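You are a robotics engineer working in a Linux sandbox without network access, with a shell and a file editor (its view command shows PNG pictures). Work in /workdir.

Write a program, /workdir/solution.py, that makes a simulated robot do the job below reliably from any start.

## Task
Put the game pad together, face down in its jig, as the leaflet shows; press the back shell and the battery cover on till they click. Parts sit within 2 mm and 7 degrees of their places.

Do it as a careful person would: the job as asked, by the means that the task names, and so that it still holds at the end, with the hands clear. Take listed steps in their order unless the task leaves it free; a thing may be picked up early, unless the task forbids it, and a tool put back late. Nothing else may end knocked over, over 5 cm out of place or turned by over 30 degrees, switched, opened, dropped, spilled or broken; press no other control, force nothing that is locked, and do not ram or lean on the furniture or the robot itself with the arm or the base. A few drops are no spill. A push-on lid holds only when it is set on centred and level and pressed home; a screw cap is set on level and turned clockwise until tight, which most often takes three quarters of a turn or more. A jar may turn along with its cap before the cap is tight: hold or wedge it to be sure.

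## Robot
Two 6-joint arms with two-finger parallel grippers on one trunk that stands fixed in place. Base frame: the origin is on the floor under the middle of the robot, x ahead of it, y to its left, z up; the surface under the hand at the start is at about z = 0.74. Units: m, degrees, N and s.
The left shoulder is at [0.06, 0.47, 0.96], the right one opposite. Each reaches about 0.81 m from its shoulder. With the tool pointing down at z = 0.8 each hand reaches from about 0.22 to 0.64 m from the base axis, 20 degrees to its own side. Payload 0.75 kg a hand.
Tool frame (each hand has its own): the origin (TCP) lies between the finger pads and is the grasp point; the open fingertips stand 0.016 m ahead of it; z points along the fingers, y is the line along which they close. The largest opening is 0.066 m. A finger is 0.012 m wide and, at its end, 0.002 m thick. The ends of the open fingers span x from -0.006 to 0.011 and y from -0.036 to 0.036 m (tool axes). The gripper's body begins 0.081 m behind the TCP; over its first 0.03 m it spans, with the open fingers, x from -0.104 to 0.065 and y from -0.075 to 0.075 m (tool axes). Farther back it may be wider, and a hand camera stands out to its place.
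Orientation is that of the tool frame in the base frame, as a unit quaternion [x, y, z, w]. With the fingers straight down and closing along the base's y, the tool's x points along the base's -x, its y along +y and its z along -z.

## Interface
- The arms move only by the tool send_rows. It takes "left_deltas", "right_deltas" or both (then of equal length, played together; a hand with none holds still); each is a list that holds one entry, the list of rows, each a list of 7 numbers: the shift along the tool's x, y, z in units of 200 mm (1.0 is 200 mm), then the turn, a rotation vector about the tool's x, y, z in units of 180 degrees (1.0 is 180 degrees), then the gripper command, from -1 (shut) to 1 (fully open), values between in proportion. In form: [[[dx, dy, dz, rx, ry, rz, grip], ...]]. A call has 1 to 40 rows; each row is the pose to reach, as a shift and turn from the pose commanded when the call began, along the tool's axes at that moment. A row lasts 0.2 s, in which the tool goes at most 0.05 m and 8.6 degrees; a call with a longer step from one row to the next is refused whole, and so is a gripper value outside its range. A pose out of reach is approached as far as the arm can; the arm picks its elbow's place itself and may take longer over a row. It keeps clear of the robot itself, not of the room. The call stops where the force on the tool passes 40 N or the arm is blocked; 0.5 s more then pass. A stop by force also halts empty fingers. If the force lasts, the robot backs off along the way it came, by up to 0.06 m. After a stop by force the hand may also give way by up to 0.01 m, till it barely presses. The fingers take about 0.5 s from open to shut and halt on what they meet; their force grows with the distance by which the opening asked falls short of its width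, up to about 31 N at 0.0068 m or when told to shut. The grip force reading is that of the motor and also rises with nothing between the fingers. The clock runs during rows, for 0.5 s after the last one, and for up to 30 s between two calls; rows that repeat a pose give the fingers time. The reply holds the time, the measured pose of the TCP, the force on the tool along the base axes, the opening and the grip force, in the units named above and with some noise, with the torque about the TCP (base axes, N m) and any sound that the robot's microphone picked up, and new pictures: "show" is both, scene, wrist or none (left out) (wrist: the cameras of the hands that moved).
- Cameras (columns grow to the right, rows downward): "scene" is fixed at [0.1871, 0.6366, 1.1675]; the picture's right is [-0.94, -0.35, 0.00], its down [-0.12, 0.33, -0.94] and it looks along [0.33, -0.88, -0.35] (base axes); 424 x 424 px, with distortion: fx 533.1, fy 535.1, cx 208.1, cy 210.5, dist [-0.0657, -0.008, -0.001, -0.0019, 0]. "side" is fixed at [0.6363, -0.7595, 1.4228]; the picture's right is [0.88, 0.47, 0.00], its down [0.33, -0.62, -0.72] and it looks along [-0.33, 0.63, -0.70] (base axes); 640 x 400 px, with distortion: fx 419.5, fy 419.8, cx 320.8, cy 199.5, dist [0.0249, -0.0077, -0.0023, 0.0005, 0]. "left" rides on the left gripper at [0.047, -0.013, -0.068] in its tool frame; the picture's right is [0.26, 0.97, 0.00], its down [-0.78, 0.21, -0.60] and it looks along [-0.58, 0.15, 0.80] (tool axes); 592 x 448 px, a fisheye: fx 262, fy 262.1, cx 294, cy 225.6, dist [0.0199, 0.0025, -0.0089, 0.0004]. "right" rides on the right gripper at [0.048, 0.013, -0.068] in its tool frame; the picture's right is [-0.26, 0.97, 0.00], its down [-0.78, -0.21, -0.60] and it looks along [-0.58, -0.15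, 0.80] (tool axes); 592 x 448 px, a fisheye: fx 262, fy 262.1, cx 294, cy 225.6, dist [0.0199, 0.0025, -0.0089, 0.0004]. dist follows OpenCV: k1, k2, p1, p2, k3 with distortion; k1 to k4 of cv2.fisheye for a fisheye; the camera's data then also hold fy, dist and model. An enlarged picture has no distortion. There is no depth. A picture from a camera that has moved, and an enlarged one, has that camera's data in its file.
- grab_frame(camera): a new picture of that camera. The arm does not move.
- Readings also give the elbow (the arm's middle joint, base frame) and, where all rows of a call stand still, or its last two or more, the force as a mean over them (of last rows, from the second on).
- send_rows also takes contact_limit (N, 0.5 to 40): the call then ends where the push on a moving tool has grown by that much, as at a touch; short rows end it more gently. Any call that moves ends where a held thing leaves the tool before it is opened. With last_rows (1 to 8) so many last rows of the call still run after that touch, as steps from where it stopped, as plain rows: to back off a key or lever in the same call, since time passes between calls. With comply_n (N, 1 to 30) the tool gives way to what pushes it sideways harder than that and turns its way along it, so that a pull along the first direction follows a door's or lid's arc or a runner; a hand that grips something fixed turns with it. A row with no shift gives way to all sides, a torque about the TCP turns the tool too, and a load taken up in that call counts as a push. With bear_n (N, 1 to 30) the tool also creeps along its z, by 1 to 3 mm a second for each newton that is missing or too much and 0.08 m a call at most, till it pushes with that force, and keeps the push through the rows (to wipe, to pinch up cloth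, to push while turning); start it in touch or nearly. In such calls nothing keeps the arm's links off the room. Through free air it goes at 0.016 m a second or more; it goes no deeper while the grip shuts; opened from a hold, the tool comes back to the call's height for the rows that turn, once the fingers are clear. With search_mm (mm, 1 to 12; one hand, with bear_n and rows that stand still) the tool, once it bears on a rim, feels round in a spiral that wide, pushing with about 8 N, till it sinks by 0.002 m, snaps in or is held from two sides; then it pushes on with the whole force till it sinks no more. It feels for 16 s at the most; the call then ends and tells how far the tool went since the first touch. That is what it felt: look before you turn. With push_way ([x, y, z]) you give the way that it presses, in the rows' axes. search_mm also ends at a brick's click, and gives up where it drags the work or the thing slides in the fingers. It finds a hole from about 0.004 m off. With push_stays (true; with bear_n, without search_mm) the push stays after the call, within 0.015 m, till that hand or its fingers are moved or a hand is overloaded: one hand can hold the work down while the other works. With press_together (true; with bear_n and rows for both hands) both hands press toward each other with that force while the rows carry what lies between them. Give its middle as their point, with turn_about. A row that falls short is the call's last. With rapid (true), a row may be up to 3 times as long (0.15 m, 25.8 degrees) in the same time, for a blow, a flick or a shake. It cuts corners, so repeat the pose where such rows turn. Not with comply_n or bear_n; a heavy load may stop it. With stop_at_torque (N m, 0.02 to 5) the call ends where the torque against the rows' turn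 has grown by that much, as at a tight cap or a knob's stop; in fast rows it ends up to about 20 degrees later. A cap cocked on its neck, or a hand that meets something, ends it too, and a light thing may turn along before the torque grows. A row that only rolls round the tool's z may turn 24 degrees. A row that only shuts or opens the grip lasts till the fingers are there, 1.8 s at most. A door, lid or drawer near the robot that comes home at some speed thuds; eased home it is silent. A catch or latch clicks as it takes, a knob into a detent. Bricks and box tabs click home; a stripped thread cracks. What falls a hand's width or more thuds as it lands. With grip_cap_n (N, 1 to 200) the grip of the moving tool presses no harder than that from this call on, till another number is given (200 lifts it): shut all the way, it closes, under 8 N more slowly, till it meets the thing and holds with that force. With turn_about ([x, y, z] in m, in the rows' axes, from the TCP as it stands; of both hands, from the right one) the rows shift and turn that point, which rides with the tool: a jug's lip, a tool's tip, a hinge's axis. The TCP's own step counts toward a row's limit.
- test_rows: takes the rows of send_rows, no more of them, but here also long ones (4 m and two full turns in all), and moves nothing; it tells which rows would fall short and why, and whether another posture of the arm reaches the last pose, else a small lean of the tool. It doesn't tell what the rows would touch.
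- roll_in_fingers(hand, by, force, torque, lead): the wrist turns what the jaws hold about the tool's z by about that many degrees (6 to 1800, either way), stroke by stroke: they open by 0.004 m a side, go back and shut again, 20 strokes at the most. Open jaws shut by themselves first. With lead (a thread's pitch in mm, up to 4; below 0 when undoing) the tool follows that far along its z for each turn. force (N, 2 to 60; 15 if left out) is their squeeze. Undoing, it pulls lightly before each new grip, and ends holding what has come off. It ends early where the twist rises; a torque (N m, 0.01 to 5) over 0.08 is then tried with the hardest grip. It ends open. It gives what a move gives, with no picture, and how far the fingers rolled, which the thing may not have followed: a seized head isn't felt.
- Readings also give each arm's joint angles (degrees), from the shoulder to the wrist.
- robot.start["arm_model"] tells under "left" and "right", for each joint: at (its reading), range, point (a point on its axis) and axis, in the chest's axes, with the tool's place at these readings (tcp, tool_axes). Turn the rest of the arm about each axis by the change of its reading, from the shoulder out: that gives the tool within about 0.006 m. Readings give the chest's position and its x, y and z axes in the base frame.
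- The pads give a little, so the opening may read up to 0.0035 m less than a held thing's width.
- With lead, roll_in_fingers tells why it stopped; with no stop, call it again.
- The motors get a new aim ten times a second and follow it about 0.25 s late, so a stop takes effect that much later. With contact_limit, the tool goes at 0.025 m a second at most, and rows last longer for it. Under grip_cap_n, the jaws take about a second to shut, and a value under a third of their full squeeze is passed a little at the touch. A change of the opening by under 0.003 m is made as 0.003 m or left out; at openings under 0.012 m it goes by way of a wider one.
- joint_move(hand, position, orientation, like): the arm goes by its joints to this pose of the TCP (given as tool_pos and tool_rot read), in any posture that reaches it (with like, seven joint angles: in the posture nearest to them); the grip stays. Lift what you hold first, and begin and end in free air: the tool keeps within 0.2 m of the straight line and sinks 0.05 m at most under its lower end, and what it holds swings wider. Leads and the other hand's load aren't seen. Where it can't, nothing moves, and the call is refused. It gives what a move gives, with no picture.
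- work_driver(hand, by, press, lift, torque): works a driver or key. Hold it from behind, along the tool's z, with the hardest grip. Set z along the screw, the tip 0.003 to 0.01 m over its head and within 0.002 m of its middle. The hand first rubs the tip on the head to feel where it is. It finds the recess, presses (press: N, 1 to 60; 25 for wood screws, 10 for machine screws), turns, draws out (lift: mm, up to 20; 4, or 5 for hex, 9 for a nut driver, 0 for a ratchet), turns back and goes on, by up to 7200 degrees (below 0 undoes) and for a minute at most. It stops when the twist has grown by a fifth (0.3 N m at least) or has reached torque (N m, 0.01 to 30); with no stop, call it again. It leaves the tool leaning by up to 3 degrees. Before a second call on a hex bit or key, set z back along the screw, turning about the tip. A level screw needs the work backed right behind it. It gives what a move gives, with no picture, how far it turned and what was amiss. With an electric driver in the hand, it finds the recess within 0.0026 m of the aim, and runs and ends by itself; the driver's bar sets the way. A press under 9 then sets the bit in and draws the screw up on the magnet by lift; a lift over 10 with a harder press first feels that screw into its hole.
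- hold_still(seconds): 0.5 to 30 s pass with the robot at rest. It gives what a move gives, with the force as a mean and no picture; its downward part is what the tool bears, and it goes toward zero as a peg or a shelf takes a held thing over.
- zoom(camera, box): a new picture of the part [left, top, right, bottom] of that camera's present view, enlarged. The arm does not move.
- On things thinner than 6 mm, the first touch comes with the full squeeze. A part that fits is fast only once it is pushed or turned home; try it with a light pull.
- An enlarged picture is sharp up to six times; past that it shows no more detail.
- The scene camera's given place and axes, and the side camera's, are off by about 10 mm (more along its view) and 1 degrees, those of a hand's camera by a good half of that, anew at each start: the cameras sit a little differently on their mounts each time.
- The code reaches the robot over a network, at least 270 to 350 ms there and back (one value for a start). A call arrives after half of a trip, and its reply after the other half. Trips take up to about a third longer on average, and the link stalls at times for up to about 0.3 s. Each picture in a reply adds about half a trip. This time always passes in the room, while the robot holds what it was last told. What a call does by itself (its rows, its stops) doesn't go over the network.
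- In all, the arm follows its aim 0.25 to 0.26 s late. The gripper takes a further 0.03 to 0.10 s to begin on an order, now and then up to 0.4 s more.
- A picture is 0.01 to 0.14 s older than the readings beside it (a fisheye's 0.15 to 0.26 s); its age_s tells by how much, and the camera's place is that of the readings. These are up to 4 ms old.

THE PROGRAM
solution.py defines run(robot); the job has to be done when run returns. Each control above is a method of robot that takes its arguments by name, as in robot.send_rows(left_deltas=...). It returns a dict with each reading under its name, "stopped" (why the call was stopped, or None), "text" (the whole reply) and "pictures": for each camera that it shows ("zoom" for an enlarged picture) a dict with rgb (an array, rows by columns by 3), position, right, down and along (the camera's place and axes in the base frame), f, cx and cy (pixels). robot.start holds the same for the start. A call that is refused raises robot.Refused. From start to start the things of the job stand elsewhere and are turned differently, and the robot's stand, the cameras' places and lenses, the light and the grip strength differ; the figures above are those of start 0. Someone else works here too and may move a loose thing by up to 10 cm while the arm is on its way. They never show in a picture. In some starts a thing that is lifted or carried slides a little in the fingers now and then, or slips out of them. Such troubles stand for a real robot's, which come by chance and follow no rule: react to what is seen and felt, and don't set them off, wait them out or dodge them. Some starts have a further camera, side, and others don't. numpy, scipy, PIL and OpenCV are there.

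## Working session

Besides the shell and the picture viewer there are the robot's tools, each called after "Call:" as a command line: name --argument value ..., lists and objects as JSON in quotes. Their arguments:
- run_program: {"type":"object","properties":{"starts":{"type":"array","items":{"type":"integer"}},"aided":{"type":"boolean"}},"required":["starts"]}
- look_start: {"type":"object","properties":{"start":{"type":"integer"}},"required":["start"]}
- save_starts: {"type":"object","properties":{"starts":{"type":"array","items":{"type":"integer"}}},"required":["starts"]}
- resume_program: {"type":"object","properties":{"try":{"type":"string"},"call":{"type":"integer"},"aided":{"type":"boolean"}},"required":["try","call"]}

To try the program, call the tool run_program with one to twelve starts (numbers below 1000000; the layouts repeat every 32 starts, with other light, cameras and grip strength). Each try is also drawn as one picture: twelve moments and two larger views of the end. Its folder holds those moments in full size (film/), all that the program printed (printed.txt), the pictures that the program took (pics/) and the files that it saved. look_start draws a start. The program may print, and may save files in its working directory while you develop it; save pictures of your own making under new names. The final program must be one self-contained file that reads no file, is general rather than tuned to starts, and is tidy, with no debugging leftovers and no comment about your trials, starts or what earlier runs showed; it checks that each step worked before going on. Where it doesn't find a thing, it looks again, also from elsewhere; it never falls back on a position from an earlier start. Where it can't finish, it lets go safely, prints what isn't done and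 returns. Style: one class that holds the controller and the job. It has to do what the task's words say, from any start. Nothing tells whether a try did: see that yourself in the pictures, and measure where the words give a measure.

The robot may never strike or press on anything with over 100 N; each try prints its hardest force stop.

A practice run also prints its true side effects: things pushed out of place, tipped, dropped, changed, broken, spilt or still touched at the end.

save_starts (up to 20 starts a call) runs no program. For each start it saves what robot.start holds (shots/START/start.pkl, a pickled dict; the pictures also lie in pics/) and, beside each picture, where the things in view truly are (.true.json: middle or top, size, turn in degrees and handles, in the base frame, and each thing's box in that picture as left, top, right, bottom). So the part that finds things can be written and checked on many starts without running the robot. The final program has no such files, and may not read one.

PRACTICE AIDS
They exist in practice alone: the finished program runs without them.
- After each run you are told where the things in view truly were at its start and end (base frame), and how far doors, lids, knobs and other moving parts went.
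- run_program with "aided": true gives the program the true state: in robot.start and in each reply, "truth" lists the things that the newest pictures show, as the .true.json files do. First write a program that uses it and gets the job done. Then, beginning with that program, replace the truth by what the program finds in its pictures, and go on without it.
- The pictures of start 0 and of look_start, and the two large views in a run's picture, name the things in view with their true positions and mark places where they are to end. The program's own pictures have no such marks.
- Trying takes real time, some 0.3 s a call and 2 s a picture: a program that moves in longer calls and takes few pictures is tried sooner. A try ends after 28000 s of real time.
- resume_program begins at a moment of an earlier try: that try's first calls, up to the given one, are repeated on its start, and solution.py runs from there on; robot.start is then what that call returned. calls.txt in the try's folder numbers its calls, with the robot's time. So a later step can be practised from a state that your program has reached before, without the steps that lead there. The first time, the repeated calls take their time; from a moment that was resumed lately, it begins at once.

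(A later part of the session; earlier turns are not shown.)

```bash
cd /workdir && sed -n 700,1060p core.py
```

```text
            if len(points) < 15:
                return Record(pose=guess, match=0.0, support=-np.inf)
            reach = np.maximum(radius * view.lens['f'] / apply(placed, points)[:, 2], 2.5)
            offsets, strength = self.edge_offsets(image, pixels, normals, reach)
            if image.ndim == 2:
                strength *= types <= (radius <= 4)
            strength *= min(1, (8 if radius > 1 else 50) / len(points))
            jacobian = np.transpose([((self.project(view, apply(placed @ step(change), points)) - pixels)
                                      * normals).sum(1) for change in np.eye(6) * 1e-4]) * 1e4
            noise, change, pull = np.maximum(reach / 5, 0.7), np.zeros(6), prior @ difference(guess, placed)
            for softness in (4, 2, 1, 1, 1):
                misses = (offsets - jacobian @ change) / noise
                weights = strength / (1 + (misses / softness) ** 2) / noise ** 2
                change = np.linalg.solve((jacobian.T * weights) @ jacobian + prior, jacobian.T @ (weights * offsets) - pull)
            placed = placed @ step(change)
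        matched = (strength > 0.3 * strength.max()) & (np.abs(misses) < 1.5)
        change = difference(guess, placed)
        return Record(pose=placed, match=matched.mean(), support=(2 * matched - 1).sum() - change @ prior @ change / 2)

    def fit(self, view, shape, colour, guess, covariance, obstacles=(), turns=(0,)):
        """Fit a shape to a picture, from a guess of its pose in the camera's frame.

        One search first follows the border of the part's colour, another only sharp edges. The
        better one is tried again at each of the turns (degrees) that the part may have. Besides
        what refine gives, the result tells how much of the part's top has the right colour.
        """
        tints = self.tints(view.rgb, 1.5)
        tints -= np.r_[view.arm.white[:2], np.percentile(tints[..., 2], 80)].astype(np.float32)
        colours = self.colour_map(tints, colour)
        edges = cv2.GaussianBlur(np.sqrt(view.rgb / view.rgb.mean() * 30000), (0, 0), 0.8)
        doubt = np.sqrt(np.diag(covariance))
        widest = min(3 * doubt[:3].max() + doubt[3:].max() * shape.size[0], 0.7 * shape.size[0])
        fine = [(edges, radius) for radius in (1.2, 0.8, 0.5, 0.35, 0.3)]
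        searches = [[(colours, radius) for radius in (30, 15, 15, 8, 8, 4, 4, 2) if radius <= widest],
                    [(edges, radius) for radius in (4, 4, 2.5, 2) if radius <= widest]]
        best = max((self.refine(view, shape, guess, guess, covariance, stages, obstacles)
                    for stages in [searches[0] + fine, searches[1] + fine, fine[1:]]), key=lambda result: result.support)
        others = [self.refine(view, shape, best.pose @ flat(yaw=turn), guess @ flat(yaw=turn), covariance, fine, obstacles)
                  for turn in turns[1:]]
        best = max([best, *others], key=lambda result: result.support)
        _, pixels, normals, types = self.visible_edges(view, shape, best.pose, obstacles)
        inside = (pixels - normals * 1.5 * view.lens['f'] / best.pose[2, 3])[types == 0]
        best.tone = 1.0
        if len(inside):
            rim, middle = self.sample(colours, np.array([inside, (inside + inside.mean(0)) / 2])).mean(1)
            best.tone = min(rim, middle + 0.15)
        return best

    def finger_obstacles(self, view):
        return [(self.fingers(view.opening, margin=0.8), view.arm.tips, True)]

    @staticmethod
    def corners(shape, margin):
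        length, width, height = shape.size
        return np.vstack([outline(length + 2 * margin, width + 2 * margin, width / 4 + margin, z, corner_points=3)
                          for z in (-margin / 2, height + margin / 2)])

    # ------------------------------------------------------------------------ finding things on the table

    def top_view(self, view, height):
        """The tints of a wide picture, laid flat on a level at that height above the table."""
        cells = np.moveaxis(np.indices(MAP_SIZE), 0, 2) + MAP_CORNER
        points = apply(inv(self.camera_pose(view.arm, view.q)), np.dstack([cells, np.full(MAP_SIZE, self.table + height)]))
        tints = self.tints(self.sample(view.rgb, self.project(view, points), cv2.BORDER_CONSTANT))
        tints -= view.arm.white.astype(np.float32)
        bare = (np.hypot(tints[..., 0], tints[..., 1]) < 0.04) & (tints[..., 2] > -0.8)
        coarse = np.float32([np.where(bare, tints[..., 2], 0)[::4, ::4], bare[::4, ::4]])
        total, count = ndimage.gaussian_filter(coarse, (0, 6, 6))
        tints[..., 2] -= cv2.resize(total / (count + 1e-3), MAP_SIZE[::-1])
        return tints

    @staticmethod
    def dotted_squares(tints):
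        """The outlines of rubbers in a top view, found by their four black dots."""
        spots = cv2.morphologyEx(tints[..., 2], cv2.MORPH_BLACKHAT, disc(5))
        wide, turns = cv2.dilate(spots, disc(1)), np.arange(0, 90, 7.5)
        scores = np.array([np.min([np.roll(wide, np.rint(dot).astype(int), (0, 1))
                                   for dot in 1.03 * DIAMOND @ flat(yaw=turn)[:2, :2].T], axis=0) for turn in turns])
        pale = (np.hypot(tints[..., 0], tints[..., 1]) < 0.2) & (tints[..., 2] > -0.6)
        labels, count = ndimage.label(ndimage.binary_dilation((scores.max(0) - spots > 0.5) & pale, iterations=2))
        squares = []
        for cell in ndimage.maximum_position(scores.max(0), labels, range(1, count + 1)):
            corners = apply(flat(*cell, 0, turns[scores[:, cell[0], cell[1]].argmax()]), outline(44, 44, 0, 0))
            squares.append(np.rint(corners[:, None, 1::-1]).astype(np.int32))
        return squares

    def detect(self, view, kinds):
        """Patches in a wide picture that have the colour and size of these kinds of part.

        A plausible one also has the expected details and lies on the bare table or on the rest.
        """
        tints = self.top_view(view, 8)
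        eye = self.camera_pose(view.arm, view.q)[:3, 3]
        table = self.colour_map(tints, 'table')
        ground = np.zeros(MAP_SIZE) if self.mat is None else self.ground_map(None)
        on_table = self.mat is None or self.mat.any(1)[:, None]
        found = []
        for kind in kinds:
            shape, colour = SHAPES[KINDS[kind][0]], KINDS[kind][1]
            mask = (self.colour_map(tints, colour) > 0.5) & on_table
            if kind == 'cover' and self.fitted:
                rays = apply(self.shell.pose, block(150, 62, 15, 10, 35).points) - eye
                mask &= ~self.footprint(eye + rays * (self.table + 8 - eye[2]) / rays[:, 2:])
            mask = ndimage.binary_opening(mask, iterations=6 if kind == 'direction key' else 2)
            contours = cv2.findContours(mask.astype(np.uint8), cv2.RETR_EXTERNAL, cv2.CHAIN_APPROX_NONE)[0]
            for contour in [*contours, *(self.dotted_squares(tints) if kind == 'rubber' else ())]:
                (column, row), sides, angle = cv2.minAreaRect(contour)
                centre = np.add((row, column), MAP_CORNER)
                slant = norm(centre - eye[:2]) / (eye[2] - self.table)
                base = min(self.map_value(ground, centre), 40)
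                size = (np.sort(sides)[::-1] + 1) * (1 - max(base - 8, 0) / (eye[2] - self.table))
                excess = (size - shape.size[:2]) / (5 + 0.09 * np.array(shape.size[:2]))
                excess /= np.where(excess > 0, 1 + slant, 1)
                fill = cv2.contourArea(contour) / max(sides[0] * sides[1], 1)
                if abs(excess[0]) > 1.3 or not -2.5 < excess[1] < 1.5 or fill < 0.45 or slant > 2:
                    continue
                patch = cv2.drawContours(np.zeros(MAP_SIZE, np.uint8), [contour], 0, 1, -1)
                distance = cv2.distanceTransform(1 - patch, cv2.DIST_L2, 3)
                surround, beyond = (table[(distance > near) & (distance < near + 6)].mean() for near in (4, 28))
                pierced = (norm(np.argwhere(patch > mask) - (row, column), axis=1) > 25).sum() > 25
                light = tints[cv2.erode(patch, np.ones((9, 9))) > 0, 2]
                plausible = np.abs(excess).max() < 1 and fill > 0.6 and {
                    'rubber': len(light) and np.median(light) - light.min() > 0.5, 'board': True,
                    'front shell': pierced and beyond > 0.45 and surround < 0.65,
                    'back shell': surround > 0.45 and not pierced}.get(kind, surround > 0.45)
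                if kind in ('rubber', 'board') and surround < 0.75 and not ground[distance < 10].any():
                    base = REST_HEIGHT
                seen_at = base + (17 if kind == 'front shell' else 0.55 * shape.size[2])
                centre += (eye[:2] - centre) * (seen_at - 8) / (eye[2] - self.table - 8)
                yaw = 90 - angle if sides[0] > sides[1] else -angle
                found.append(Record(kind=kind, shape=shape, colour=colour, pose=flat(*centre, self.table + base, yaw),
                                    plausible=plausible, doubt=slant + norm(excess) + 3 * (not plausible)))
        return found

    def front_shells(self, views):
        found = [part for view in views for part in self.detect(view, ['front shell']) if part.plausible]
        return sorted(found, key=lambda part: part.doubt)

    @staticmethod
    def same(part, other):
        """Whether two records stand for one thing."""
        return (other.colour == part.colour and (part.kind, other.kind) != ('cover', 'back shell')
                and norm((other.pose - part.pose)[:2, 3]) < 4 + other.shape.size[1] / 2)

    @staticmethod
    def overlap(part, other):
        """Whether two records claim the same room."""
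        return norm((other.pose - part.pose)[:2, 3]) < (part.shape.size[1] + other.shape.size[1]) / 2

    def unknown_parts(self, views, kinds):
        """What may be parts of these kinds in the wide pictures and is not yet known, the likeliest first."""
        found = []
        for part in sorted((part for view in views for part in self.detect(view, kinds)), key=lambda part: part.doubt):
            known = any(self.same(part, other) for other in self.fitted + self.parts + found)
            if not known and (self.mat is None or self.map_value(self.mat, part.pose[:3, 3])):
                found.append(part)
        return found

    def overviews(self, arm, shift):
        """Wide pictures of the arm's side of the table, from places that are shifted forward and outward."""
        views = []
        for x, y, heading, tilt in [(350, 70, 25, 0), (440, 130, 10, 10), (440, 300, 0, 5), (350, 300, -5, 0)]:
            place = (x + shift[0], arm.side * (y + shift[1]), self.table + 170)
            with suppress(Unreachable):
                self.travel(arm, downward(place, -arm.side * heading, tilt), 130)
            views.append(self.photograph(arm))
        if arm.white is None:
            arm.white = self.commonest_tint(self.tints(views[0].rgb)[60:260, 200:400].reshape(-1, 3))
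        return views

    def map_clutter(self, views):
        """Map the work area. What is not bare table stands low within it, and tall beyond the table's borders."""
        bare = np.max([self.colour_map(self.top_view(view, 0), 'table') for view in views], axis=0) > 0.5
        bare = ndimage.binary_opening(bare, iterations=3) | self.footprint(apply(self.shell.pose, outline(220, 105, 5, 0)))
        whole = bare.copy()
        for part in self.parts:
            raised = part.pose[2, 3] > self.table + 4
            patch = self.footprint(apply(part.pose, self.corners(part.shape, 35 if raised else 14)))
            whole |= patch & (part.shape.size[0] > 40)
            bare |= patch & (not raised)
        labels = ndimage.label(whole)[0]
        whole = ndimage.binary_fill_holes(labels == np.bincount(labels[whole]).argmax())
        distances = norm(np.moveaxis(np.indices(MAP_SIZE), 0, 2) + MAP_CORNER - self.shell.pose[:2, 3], axis=2)
        low = ndimage.binary_opening(whole & ~bare, iterations=4)
        near_edge = np.flatnonzero(whole.sum(1) > 300)[0]
        whole[:near_edge + 20] = whole[near_edge + 20]
        self.mat = ndimage.binary_erosion(whole, iterations=10) & (distances < WORK_RADIUS)
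        self.mat[:near_edge] = False
        labels = ndimage.label(self.mat)[0]
        self.mat = labels == np.bincount(labels[self.mat]).argmax()
        whole[:near_edge + 20] = True
        self.clutter = np.clip(2.5 * ndimage.distance_transform_edt(~whole), (REST_HEIGHT - 2) * low, 130)

    def survey(self, views):
        """Note the loose parts and the clutter round the jig. Returns whether all the parts were seen."""
        self.parts, self.mat = [], None
        off_jig = self.height_map(None, 3) == 0
        self.parts = [part for part in self.unknown_parts(views, list(KINDS)[1:])
                      if part.plausible and self.map_value(off_jig, part.pose[:3, 3])]
        self.map_clutter(views)
        self.parts = [part for part in self.parts if self.map_value(self.mat, part.pose[:3, 3])]
        return not Counter(task.kind for task in STEPS) - Counter(part.kind for part in self.parts)

    # ------------------------------------------------------------------------ calibration

    def measure_fingers(self, arm):
        """Find the fingertips in the camera's frame, which also tells where the camera truly sits."""
        self.set_grip(arm, 30)
        shape = Record(size=(30, 30, 1), solids=self.fingers(arm.opening, length=45), marks=[], creases=[])
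        ends = np.array([(x, y, z) for x in (-9, 9) for y in (-27, 27) for z in (6, -14)])
        results = []
        for x, y in [(400, 170), (340, 90), (420, 60), (330, 230)]:
            self.travel(arm, downward((x, arm.side * y, self.table + 110), -arm.side * 50, 0), 110)
            view = self.photograph(arm, apply(self.hand_pose(arm), ends))
            results += [self.fit(view, shape, 'dark', flat(z=depth) @ arm.tips, spread(9, 9, 9, 0.8, 0.8))
                        for depth in (0, 12, -12)]
            best = max(results, key=lambda result: result.support)
            if best.match > 0.95:
                break
        if best.match < FAIR_MATCH:
            raise RuntimeError(f'the {arm.name} camera does not get a clear view of its fingers')
        arm.mount, arm.tips = arm.mount @ arm.tips @ inv(best.pose), best.pose
        self.set_grip(arm, FULL_OPENING)

    def viewpoints(self, arm):
        """Hand poses, varied in heading and tilt, from which the camera sees the front shell."""
        centre = apply(self.shell.pose, np.array([0, 0, 17]))
        azimuth = np.degrees(self.bearings(arm, self.shell.pose)[0])
        camera = inv(arm.tips)
        ray = camera[:3, :3] @ (0, -0.28, 0.96)
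        poses = []
        for turn, tilts, nearest in [(0, (25, 35, 45), 170), (45, (10, 25, 40), 190), (25, (35, 45), 280),
                                     (-25, (40, 45), 200), (-45, (10, 25, 40), 190), (0, (0, 10, 20, 30), 200)]:
            options = [downward(centre, azimuth + turn, tilt) @ pose(-camera[:3, 3] - distance * ray)
                       for tilt in tilts for distance in range(nearest, nearest + 150, 25)]
            poses += [hand for hand in options if self.strain(arm, hand) < 8 and hand[0, 3] > 240][:1]
        return poses

    def solve_calibration(self):
        """Fit the errors of both arms, and the front shell's place, to all sightings of that shell."""
        doubts = np.tile(np.r_[np.radians([1, 1.2, 1.2, 2.5, 2, 3]), 1.5, 1.5, 1.5, np.radians([0.4] * 3)], 2)
        noise = np.repeat([0.5, np.radians(0.15)], 3)

        def residuals(values):
            errors, shell = dict(zip(('left', 'right'), values[:24].reshape(2, 12))), flat(*values[24:])
            misses = [difference(shell, self.camera_pose(arm, q, errors[arm.name]) @ seen) / noise
                      for arm, q, seen in self.sightings]
            return np.r_[np.ravel(misses), values[:24] / doubts, (values[26] - TABLE_HEIGHT) / 3]

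        start = np.r_[self.arms[0].errors, self.arms[1].errors, self.shell.pose[:3, 3], yaw_of(self.shell.pose)]
        values = least_squares(residuals, start, x_scale=np.r_[doubts, 5, 5, 5, 1], loss='soft_l1', f_scale=2).x
        self.arms[0].errors, self.arms[1].errors = values[:24].reshape(2, 12)
        self.shell.pose, self.table = flat(*values[24:]), values[26]

    def calibrate(self, arm):
        """Learn the arm's errors by looking at the front shell from several sides."""
        count, shell = 0, self.shell
        near, far = spread(5, 5, 5, 1.5, 2), spread(20, 20, 25, 4, 5)
        for hand in self.viewpoints(arm) * 2:
            with suppress(Unreachable):
                self.travel(arm, hand, 90)
            guess = shell.pose if count else (self.front_shells([self.photograph(arm)]) + [shell])[0].pose
            view = self.photograph(arm, apply(guess, self.corners(shell.shape, 15)))
            camera = self.camera_pose(arm, view.q)
            results = (self.fit(view, shell.shape, 'teal', inv(camera) @ guess @ flat(z=rise, yaw=turn), doubt,
                                self.finger_obstacles(view), (0, 180))
                       for doubt, rise, turn in [(near, 0, 0), (far, 0, 0), (far, 0, 180), (far, -15, 0), (far, 15, 180)])
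            result = next((result for result in results if result.match > 0.8), None)
            if result:
                if not self.sightings:
                    shell.pose = camera @ result.pose
                self.sightings.append((arm, view.q, result.pose))
                self.solve_calibration()
                count += 1
                if count == 6:
                    break
        if count < 3:
            raise RuntimeError(f'the {arm.name} camera does not get a clear view of the front shell')

    def prepare(self):
        """Look over the table, calibrate both arms and find the parts."""
        views = []
        for arm in self.arms:
            self.take_aim(arm)
            self.park(arm)
        for shift in VIEW_SHIFTS:
            for arm in self.arms:
                self.clear_way(arm)
                views += self.overviews(arm, shift)
                if shift is VIEW_SHIFTS[0]:
                    self.measure_fingers(arm)
            shells = self.front_shells(views)
            if shells:
                break
        else:
            raise RuntimeError('the front shell is not to be seen')
        self.shell = shells[0]
        for arm in self.arms:
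            self.clear_way(arm)
            self.calibrate(arm)
        if not self.survey(views):
            for arm in self.arms:
                self.clear_way(arm)
                views += self.overviews(arm, VIEW_SHIFTS[1])
            self.survey(views)

    # ------------------------------------------------------------------------ planning

    @staticmethod
    def map_cells(points):
        return np.clip(np.rint(points[..., :2] - MAP_CORNER).astype(int), 0, np.subtract(MAP_SIZE, 1))

    def map_value(self, layer, points):
        cells = self.map_cells(points)
        return layer[cells[..., 0], cells[..., 1]]

    def footprint(self, points):
        """The map's cells under the convex body round some points."""
        hull = cv2.convexHull(self.map_cells(points)[:, ::-1].astype(np.int32))
        return cv2.fillConvexPoly(np.zeros(MAP_SIZE, np.uint8), hull, 1) > 0

    def height_map(self, without, margin):
        """How high the jig and the parts but one stand above the table, widened by the margin."""
        heights = np.zeros(MAP_SIZE, np.float32)
        bodies = [apply(self.shell.pose, points) for points in JIG]
        others = [apply(part.pose, body.points) for part in self.fitted + self.parts if part is not without
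                  for body in part.shape.solids]
        for index, points in enumerate(bodies + others):
            layer = self.footprint(points)
            top = points[:, 2].max() - self.table
            heights[layer] = top if index < len(bodies) else np.maximum(heights[layer], top)
        return cv2.dilate(heights, disc(margin))

    def ground_map(self, without):
        """How high a part would lie that has fallen there."""
        return np.maximum(self.height_map(without, 0), self.clutter)

    def needed_lift(self, heights, hands, closed, opened, load=()):
        """How much higher the hand and the points of its load would have to be to touch nothing, between two openings."""
        back, across = np.reshape(np.meshgrid([0, 3, 7, 12, 20, 35, 60], np.linspace(0, 1, 5)), (2, -1))
        x = 5 + 0.194 * back - across * (10 + 0.536 * back)
        fingers = [(x, side * (opened / 2 + 1.5 + 0.46 * back), -back) for side in (1, -1)]
        fingers += [(x[back == 0], np.full(5, side * closed / 2), np.zeros(5)) for side in (1, -1)]
        body = [(x, y, z) for x in (-104, -50, 0, 65) for y in (-75, -35, 0, 35, 75) for z in (-97, -160, -240)]
        body += [(60, y, -80) for y in (-25, 0, 25)] + list(load)
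        points = np.vstack([np.hstack(fingers).T, body])
        points = np.einsum('...ij,nj->...ni', hands[..., :3, :3], points) + hands[..., None, :3, 3]
        return (self.map_value(heights, points) + self.table - points[..., 2]).max(-1)

    @staticmethod
    def grips(part, stretched):
        """The ways to hold a part: the hand's pose in the part's frame, and what speaks against each.

        A stretched arm may take it nearer its end and with the fingers leaning farther. It may also
        come to it askew, as the part swings square between the closing fingers.
        """
        force, levels, sides = GRIPS[KINDS[part.kind][0]]
        angular = stretched and part.shape.size[0] > 31
        grips = []
        for level, (heading, width, shift), skew in product(levels, sides, (0, -10, 10, -20, 20) if angular else (0,)):
            shift -= angular * min((sum(part.shape.size[:2]) - width) / 4, 22 if shift else 14) * (1 - abs(skew) / 40)
```

```bash
cd /workdir && sed -n 1060,1400p core.py
```

```text
            shift -= angular * min((sum(part.shape.size[:2]) - width) / 4, 22 if shift else 14) * (1 - abs(skew) / 40)
            span = round(width / np.cos(np.radians(skew)) + 12 * abs(np.tan(np.radians(skew))))
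            for tilt in range(0, 55 if stretched else 45, 5) if span < FULL_OPENING - 6 else ():
                ahead = -5 + 0.12 * tilt + 5 * np.cos(np.radians(tilt))
                hand = downward((ahead, 0, level + 5 * np.sin(np.radians(tilt))), 0, tilt)
                approach, hand = (flat(yaw=heading) @ flat(shift, yaw=turn) @ hand for turn in (skew, 0))
                cost = (((tilt - 10) / 15) ** 2 + (shift / 20) ** 2 + (skew / 4) ** 2
                        + 3 * levels.index(level) + 8 * (width < 12))
                grips.append(Record(approach=approach, span=span, hand=hand, width=width, level=level,
                                    force=force, cost=cost))
        return grips

    def crowding(self, part, hands, widths, gap, limit):
        """What speaks against hand poses for want of room; infinite if they need a lift over the limit."""
        widths = np.broadcast_to(widths, hands.shape[:-2])
        costs = np.zeros(widths.shape)
        maps = [self.height_map(part, margin) for margin in (1, 3, 6)] + [self.clutter]
        for width in np.unique(widths):
            chosen = widths == width
            opened = min(width + gap, FULL_OPENING)
            tight, near, wide, tall = (self.needed_lift(heights, hands[chosen], width, opened).clip(0) for heights in maps)
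            cost = 0.5 * tight + 0.4 * near + 0.15 * wide + 0.3 * (tall - 2).clip(0)
            costs[chosen] = np.where(tight > limit, np.inf, cost)
        return costs

    def free_room(self, part):
        """How far each map cell is from the work area's border and from all things but the part."""
        return ndimage.distance_transform_edt(self.mat & (self.ground_map(part) < 1))

    def spare_places(self, part):
        """Poses on the bare table where the part can be laid down to be gripped anew."""
        free = self.free_room(part)
        turns = [0] if part.shape is SHAPES['button'] else ALL_ROUND
        places = [flat(x, y, self.table, yaw) for x in range(270, 500, 20) for y in range(-280, 300, 20)
                  if self.map_value(free, np.array([x, y])) > part.shape.size[1] * 0.7 + 20 for yaw in turns]
        places = np.array(places).reshape(-1, 4, 4)
        rims = np.einsum('pij,nj->pni', places[:, :3, :3], outline(*part.shape.size[:2], 1, 0)) + places[:, None, :3, 3]
        return places[self.map_value(free, rims).min(1) > 12]

    def seats(self, task):
        return np.array([task.seat @ flat(yaw=turn) for turn in task.turns])

    def plan(self, part, task):
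        """The best arm and grip for the part, and a spare place to take it to if it cannot go straight to its seat."""
        if lean(part.pose) > TOPPLED:
            return self.plan_righting(part)
        return self.plan_upright(part, task, stretched=False) or self.plan_upright(part, task, stretched=True)

    def plan_upright(self, part, task, stretched):
        """A plan for a part that lies the right way up. A stretched arm only fetches it nearer."""
        grips = self.grips(part, stretched)
        approaches, spans, hands, widths, levels, costs = map(np.array, zip(*[
            (grip.approach, grip.span, grip.hand, grip.width, grip.level, grip.cost) for grip in grips]))
        clearance = apply(part.pose, self.corners(part.shape, 0))[:, 2].min() - self.table
        raised = clearance > 4
        picks = flat(z=0 if raised else -clearance) @ part.pose @ approaches
        puts = self.base_of(task).pose @ self.seats(task)[:, None] @ hands
        pick_costs = costs + self.crowding(part, picks, spans, PICK_GAP, 1.5) + 30 * (raised & (levels == 0))
        put_costs = self.crowding(part, puts, widths, RELEASE_GAP, task.entry - 2.5)
        picking = np.array([pick_costs + self.strain(arm, picks, LEEWAY * stretched) for arm in self.arms])
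        putting = np.array([(put_costs + self.strain(arm, puts)).min(0) for arm in self.arms])
        direct = np.where(stretched, np.inf, picking + putting)
        arm, grip = np.unravel_index(direct.argmin(), direct.shape)
        best = Record(cost=direct.min(), arm=self.arms[arm], grip=grips[grip], spare=None)
        if best.cost > RELAY_COST:
            places = self.spare_places(part)
            resting = np.array([self.strain(arm, places[:, None] @ hands) for arm in self.arms])
            first = resting + picking[:, None]
            second = resting + np.where(levels < 0, np.inf, costs + putting)[:, None]
            totals = first.min((0, 2), initial=np.inf) + second.min((0, 2), initial=np.inf) + RELAY_COST
            if totals.min(initial=np.inf) < best.cost:
                place = totals.argmin()
                arm, grip = np.unravel_index(first[:, place].argmin(), picking.shape)
                best = Record(cost=totals.min(), arm=self.arms[arm], grip=grips[grip], spare=places[place])
        return best if np.isfinite(best.cost) else None

    def toppled_grips(self, part):
        """The ways to hold a part that is not upright: hand poses, widths and what speaks against each."""
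        shape, heights = part.shape, self.height_map(part, 1)
        round_part = shape.size[0] == shape.size[1]
        axis = np.cross(part.pose[:3, 2], (0, 0, 1)) if round_part else part.pose[:3, 0]
        centre, grips = apply(part.pose, np.array([0, 0, 0.65 * shape.size[2]])), []
        for turn in range(0, 360, 30):
            heading = np.degrees(np.arctan2(axis[1], axis[0])) + turn
            hands = np.array([downward(centre, heading, tilt) @ flat(z=2) for tilt in RIGHTING_TILTS])
            width = round(np.ptp(surface(shape, part.pose) @ hands[0, :3, 1]))
            lifts = (self.needed_lift(heights, hands, width, width + PICK_GAP) + 1).clip(0)
            askew = turn % 90 > 0 and not (round_part and lean(part.pose) > 160)
            if 0.7 * shape.size[0] < width < FULL_OPENING - PICK_GAP:
                grips += [(flat(z=lift) @ hand, width, lift + 70 * askew) for hand, lift in zip(hands, lifts) if lift < 7]
        return grips

    def plan_righting(self, part):
        """A plan to turn a toppled part upright and to lay it down so.

        The wrist swings farthest sideways. Where it cannot right the part at once, it lays it on
        its side with its top pointing that way, well away from the table's edge.
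        """
        grips = self.toppled_grips(part)
        if not grips:
            return None
        picks, widths, costs = map(np.array, zip(*grips))
        pick_costs = costs + self.crowding(part, picks, widths, PICK_GAP, 1.5)
        spots = np.unique(self.spare_places(part)[:, :3, 3], axis=0)[::4] + (0, 0, max(7, part.shape.size[1] / 2))
        puts = np.array([downward((0, 0, 0), heading, tilt) for heading in range(-150, 180, 30) for tilt in RIGHTING_TILTS])
        puts = np.concatenate([pose(spot) @ puts for spot in spots])
        put_costs = self.crowding(part, puts, widths.max(), RELEASE_GAP, 0)
        put_costs += norm((puts - part.pose)[:, :2, 3], axis=1) / 200
        tops = np.einsum('pij,kj->pki', puts[:, :3, :3], (inv(picks) @ part.pose)[:, :3, 2])
        leans, facing = np.degrees(np.arccos(tops[..., 2].clip(-1, 1))), np.arctan2(tops[..., 1], tops[..., 0])
        settled = np.select([leans < 15, leans < 115], [0, 80], 180)
        brink = 2 * ramp(self.map_value(ndimage.distance_transform_edt(self.mat), puts[:, :3, 3]), 100, 40)
        plans = []
        for arm in self.arms:
            cramped = (ramp(norm(puts[:, :2, 3] - arm.shoulder[:2], axis=1), 450, 600)
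                       + ramp(puts[:, 0, 3] - TRUNK_FRONT, 90, 60) + brink)
            awkward = 15 * (np.cos(facing - self.bearings(arm, puts)[0][:, None]) ** 2 + cramped[:, None])
            totals = ((settled + np.abs(leans - settled)) / 2 + awkward * (settled > 0)
                      + pick_costs + self.strain(arm, picks) + (put_costs + self.strain(arm, puts))[:, None])
            put, pick = np.unravel_index(totals.argmin(), totals.shape)
            hand, width, force = inv(part.pose) @ picks[pick], widths[pick], GRIPS[KINDS[part.kind][0]][0]
            grip = Record(approach=hand, span=width, hand=hand, width=width, level=None, force=force)
            place = puts[put] @ inv(hand)
            place[2, 3] += self.table - surface(part.shape, place)[:, 2].min()
            plans.append(Record(cost=totals.min(), arm=arm, grip=grip, spare=place))
        best = min(plans, key=lambda plan: plan.cost)
        return best if np.isfinite(best.cost) else None

    def best_seat(self, arm, part, task):
        """The turn of the seat that suits the part as it sits in the hand, or None if none does."""
        seats = self.seats(task)
        hands = self.base_of(task).pose @ seats @ inv(arm.held)
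        costs = self.crowding(part, hands, arm.width, RELEASE_GAP, task.entry - 2) + self.strain(arm, hands, LEEWAY - 2)
        return seats[costs.argmin()] if np.isfinite(costs.min()) else None

    def base_of(self, task):
        return next(part for part in [self.shell, *self.fitted] if part.kind == task.base)

    # ------------------------------------------------------------------------ close looks

    def cross_turn(self, view, placed, obstacles, doubt):
        """By how many degrees to turn the key so that the cross under its disc lies on sharp edges."""
        image = cv2.GaussianBlur(np.sqrt(view.rgb / view.rgb.mean() * 30000), (0, 0), 1.2).mean(2)
        turns, scores = np.arange(-45, 45), []
        for turn in turns:
            points, pixels, normals, _ = self.visible_edges(view, SHAPES['key'], placed @ flat(yaw=turn), obstacles)
            low = points[:, 2] < 7.5
            scores.append(0)
            if low.any():
                levels = self.sample(image, pixels[low, None] + np.c_[-4:5:2] * normals[low, None])
                sharpness = np.abs(levels @ (0, -1, 0, 1, 0)) - np.abs(levels @ (-1, 1, 0, -1, 1))
                scores[-1] = (np.sqrt(sharpness.clip(0, 9)) - 1).sum()
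        return turns[np.argmax(scores - np.minimum(np.radians(turns) ** 2 / doubt / 2, 8))]

    def shows_dots(self, view, placed):
        """Whether a rubber has its black dots up."""
        spots = np.array([np.c_[DIAMOND, np.full(4, 3.25)], outline(20, 20, 0, 2.5, corner_points=1)])
        dots, between = self.sample(self.tints(view.rgb)[..., 2], self.project(view, apply(placed, spots)))
        return between.max() - np.median(dots) > 0.6

    def surroundings(self, part, camera):
        """The bodies that may hide a part, with their poses in the camera's frame."""
        others = [other for other in [self.shell, *self.fitted, *self.parts]
                  if other is not part and norm(other.pose[:3, 3] - part.pose[:3, 3]) < 150]
        obstacles = [(other.shape.solids, inv(camera) @ other.pose, False) for other in others]
        if part is not self.shell:
            obstacles.append(([FLOOR], inv(camera) @ self.shell.pose, False))
        return obstacles

    def close_up(self, arm, part, margin):
        return self.photograph(arm, apply(part.pose, self.corners(part.shape, margin)))

    def sight(self, view, part, guess, doubt, turns=(0,)):
        """Fit a part to a picture. The guess and the result's pose are in the base frame."""
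        camera = self.camera_pose(view.arm, view.q)
        obstacles = self.finger_obstacles(view) + self.surroundings(part, camera)
        result = self.fit(view, part.shape, part.colour, inv(camera) @ guess, doubt, obstacles, turns)
        if part.kind == 'direction key' and doubt[5, 5] > np.radians(2.5) ** 2 and result.tone > 0.3:
            turned = result.pose @ flat(yaw=self.cross_turn(view, result.pose, obstacles, doubt[5, 5]))
            result = self.fit(view, part.shape, part.colour, turned, spread(0.5, 0.5, 0.5, 0.3, 0.5), obstacles)
        coloured = result.tone > {'teal': 0.85, 'green': 0.72}.get(part.colour, 0.4)
        likely = coloured and (part.kind != 'rubber' or self.shows_dots(view, result.pose))
        result.good, result.fair = (likely and result.match > least for least in (GOOD_MATCH, FAIR_MATCH))
        angular = part.shape.size[0] > 31    # straight edges also match when shifted along them; the colour does not
        result.pose, result.score = camera @ result.pose, max(result.support, 0) * (result.tone if angular else 1)
        return result

    def sight_base(self, view, task):
        """The pose of what a step's part goes onto, as this picture has it."""
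        base = self.base_of(task)
        result = self.sight(view, base, base.pose, spread(0.7, 0.7, 0.7, 0.2, 0.25))
        return result.pose if result.match > 0.6 else base.pose

    def sight_held(self, arm, part, margin=5):
        """Look how the part sits in the hand. Returns the picture, or None if the part is not seen there."""
        part.pose = self.hand_pose(arm) @ arm.held
        if not max(arm.width - 9, 6) < arm.opening < arm.width + 3:
            return None
        view = self.close_up(arm, part, margin)
        hand, best = self.hand_pose(arm), None
        spin = spread(0, 0, 0, 0, 5 * (part.kind == 'direction key'))    # a disc may roll between the fingers
        for shift, pivot in [(0, 0), (3, 0), (0, 15), (0, -15), (6, 0), (0, 30), (0, -30)]:
            held = step((0, 0, shift, 0, np.radians(pivot), 0)) @ arm.held
            result = self.sight(view, part, hand @ held, carry_spread(spread(1.5, 0.5, 1.5, 2, 2, pitch=4), held) + spin)
            if best is None or result.match > best.match + 0.08 and result.support > best.support + 8:
                best = result
            if best.match > 0.88:
                break
        if best.match > FAIR_MATCH:
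            part.pose, arm.held = best.pose, inv(hand) @ best.pose
            return view

    # ------------------------------------------------------------------------ finding a part

    def easiest_hand(self, point, tilt, arms):
        """The arm and hand pose that reach a point most easily, with about that tilt."""
        options = [(arm, downward(point, heading, leaning), ((leaning - tilt) / 15) ** 2 + (arm is not self.busy))
                   for arm in arms for heading in range(-90, 91, 15) for leaning in range(0, 45, 5)]
        return min(options, key=lambda option: self.strain(*option[:2]) + option[2])[:2]

    def resting_place(self, ground, shape, place):
        """The pose in which a shape would lie on the ground under a level place: on the lowest plane that clears it."""
        points = apply(place, np.mgrid[-0.5:0.5:15j, -0.5:0.5:9j, 0:1].reshape(3, -1).T * shape.size)
        offsets = np.c_[points[:, :2] - place[:2, 3], np.ones(len(points))]
        rise_x, rise_y, height = linprog((0, 0, 1), -offsets, -self.map_value(ground, points), bounds=(None, None)).x
        slope = rotation(np.arctan([rise_y, -rise_x, 0]).clip(-0.5, 0.5))
        return pose((*place[:2, 3], self.table + height), slope @ place[:3, :3])

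    def on_shell(self, part, placed):
        """Whether a part at that pose would lie on a shell of its own colour, where it is hard to make out."""
        return part.colour == self.shell.colour and placed[2, 3] > self.table + 25

    def search_pose(self, view, part):
        """Fit a part that may have fallen and may lie in any way near its supposed place."""
        shape, points, ground = part.shape, surface(part.shape, part.pose), self.ground_map(part)
        middle = flat(*(points.min(0) + points.max(0))[:2] / 2, 0, yaw_of(part.pose))
        uneven = ground[self.footprint(apply(part.pose, self.corners(shape, 8)))].max() > 2
        doubt, results = spread(4, 4, 4, 10, 12) if uneven else spread(4, 4, 1, 1.5, 12), []
        ring = DIAMOND * (0.25 + shape.size[1] / 45)
        farther = [*ring @ [(1, 1), (-1, 1)], *2 * ring] if part.colour == self.shell.colour else []
        for shift in [(0, 0), *ring, *farther]:
            place = self.resting_place(ground, shape, middle @ flat(*shift))
            for posture in postures(shape)[:3 if part.kind in TOPPLING else 1]:
                on_side = 45 < lean(posture) < 135
                if not (on_side and self.on_shell(part, place)):
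                    results += [self.sight(view, part, place @ flat(yaw=yaw) @ posture, carry_spread(doubt, posture))
                                for yaw in range(0, 360, 30 if on_side and shape.size[0] < 20 else 90)]
            best = max(results, key=merit)
            if best.good or not uneven or max(result.tone for result in results) < 0.3:
                break
        return best if part.kind in TOPPLING else self.improve(view, part, best)

    def improve(self, view, part, best):
        """Try the poses round a poor fit, as long as that leads to a better one. The part may lean on something."""
        length, width = part.shape.size[:2]
        changes = np.diag([0.12 * length, 0.25 * width, 6, 0.3, min(0.3, 16 / length), min(0.4, 30 / length)])
        for _ in range(6):
            if best.tone < 0.3 or best.good and best.match > 0.92:
                break
            other = max((self.sight(view, part, best.pose @ step(change), spread(4, 4, 4, 10, 12), LIKE_TURNS[part.kind])
                         for change in [np.zeros(6), *changes, *-changes]), key=merit)
            if merit(other) < (best.good, best.fair, best.score + 3):
                break
            best = other
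        return best

    def look_closely(self, arm, hand, part):
        """Fit a part to a picture that is taken from above that hand pose."""
        self.clear_way(arm)
        arm.grip = FULL_OPENING
        lift = self.needed_lift(self.ground_map(part), hand, FULL_OPENING, FULL_OPENING) + 15
        self.travel(arm, flat(z=max(lift, 35 + part.shape.size[0] / 4)) @ hand)
        view = self.close_up(arm, part, 12 + part.shape.size[1] / 3)
        doubt = spread(4, 4, 1, 0.4, 45 if part.kind == 'direction key' else 6)
        result = self.sight(view, part, part.pose, doubt, LIKE_TURNS[part.kind])
        if not result.good or result.match < 0.95:
            other = self.search_pose(view, part)
            if merit(other) > (result.good, result.fair, 1.1 * result.score + 4):
                result = other
        return self.cover_side(view, part, result) if part.kind == 'cover' else result

    def cover_side(self, view, part, result):
        """Tell which way up the cover lies: with its open side up, it shows many more edges."""
        if not result.fair or TOPPLED < lean(result.pose) < 180 - TOPPLED:
            return result
        flipped = self.sight(view, part, result.pose @ postures(part.shape)[-1], spread(1.5, 1.5, 1, 0.4, 2))
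        closed, opened = sorted((result, flipped), key=lambda side: lean(side.pose))
        return opened if opened.good and opened.support > 1.28 * closed.support or not closed.fair else closed

    def examine(self, part, task, visits):
        """Go to a part that was seen from afar and find its exact pose. Returns whether it is there.

        A doubtful match calls for a look from another side. Each further look asks a little less,
        except where the part lies on a shell of its own colour.
        """
        plan = self.plan(part, task) if lean(part.pose) < TOPPLED and not visits else None
        if plan:
            arm, hand = plan.arm, part.pose @ plan.grip.approach
        else:
            arm, hand = self.easiest_hand(part.pose[:3, 3], 10, self.arms)
        for looks in (visits, visits + 1):
            if not np.isfinite(self.strain(arm, hand, LEEWAY)):
                break
            result = self.look_closely(arm, hand, part)
            taken = any(other.colour == part.colour and norm((other.pose - result.pose)[:3, 3]) < 5
                        for other in [self.shell, *self.fitted])
            if taken or not result.fair or surface(part.shape, result.pose)[:, 2].min() < self.table - 4:
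                break
            part.pose = result.pose
            allowance = 0 if self.on_shell(part, part.pose) else 0.04 * looks
            if result.match > max(GOOD_MATCH - allowance, FAIR_MATCH + 0.09 * (not part.plausible)):
                return True
            arm, hand = self.easiest_hand(part.pose[:3, 3], 30 if lean(hand) > 160 else 0, self.arms)
        return False

    def candidates(self, kind):
        """Where a part of that kind may lie, the likeliest first. It looks round ever more widely."""
        known = [part for part in self.parts if part.kind == kind]
        doubtful = [part for part in known[:1] if self.on_shell(part, part.pose)]
        yield from known[len(doubtful):1]
        yield from self.unknown_parts([self.look_down(self.busy)], [kind])[:2] + doubtful
        for shift in VIEW_SHIFTS:
            for arm in sorted(self.arms, key=lambda arm: arm is not self.busy):
                self.clear_way(arm)
                yield from self.unknown_parts(self.overviews(arm, shift), [kind])[:3]
            yield from known[1:]
            known = []

    def locate(self, task):
        """Find a loose part for the step, and put it first among the known ones."""
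        tried = []
        for part in self.candidates(task.kind):
            self.forget(part)
            visits = sum(norm(part.pose[:2, 3] - place) < 10 for place in tried)
            tried.append(part.pose[:2, 3])
            with suppress(Unreachable):
                if visits < 3 and self.examine(part, task, visits):
                    self.parts = [part] + [other for other in self.parts
                                           if not self.overlap(part, other) and not self.on_shell(other, other.pose)]
                    return part
        raise RuntimeError(f'no {task.kind} is to be found')
```

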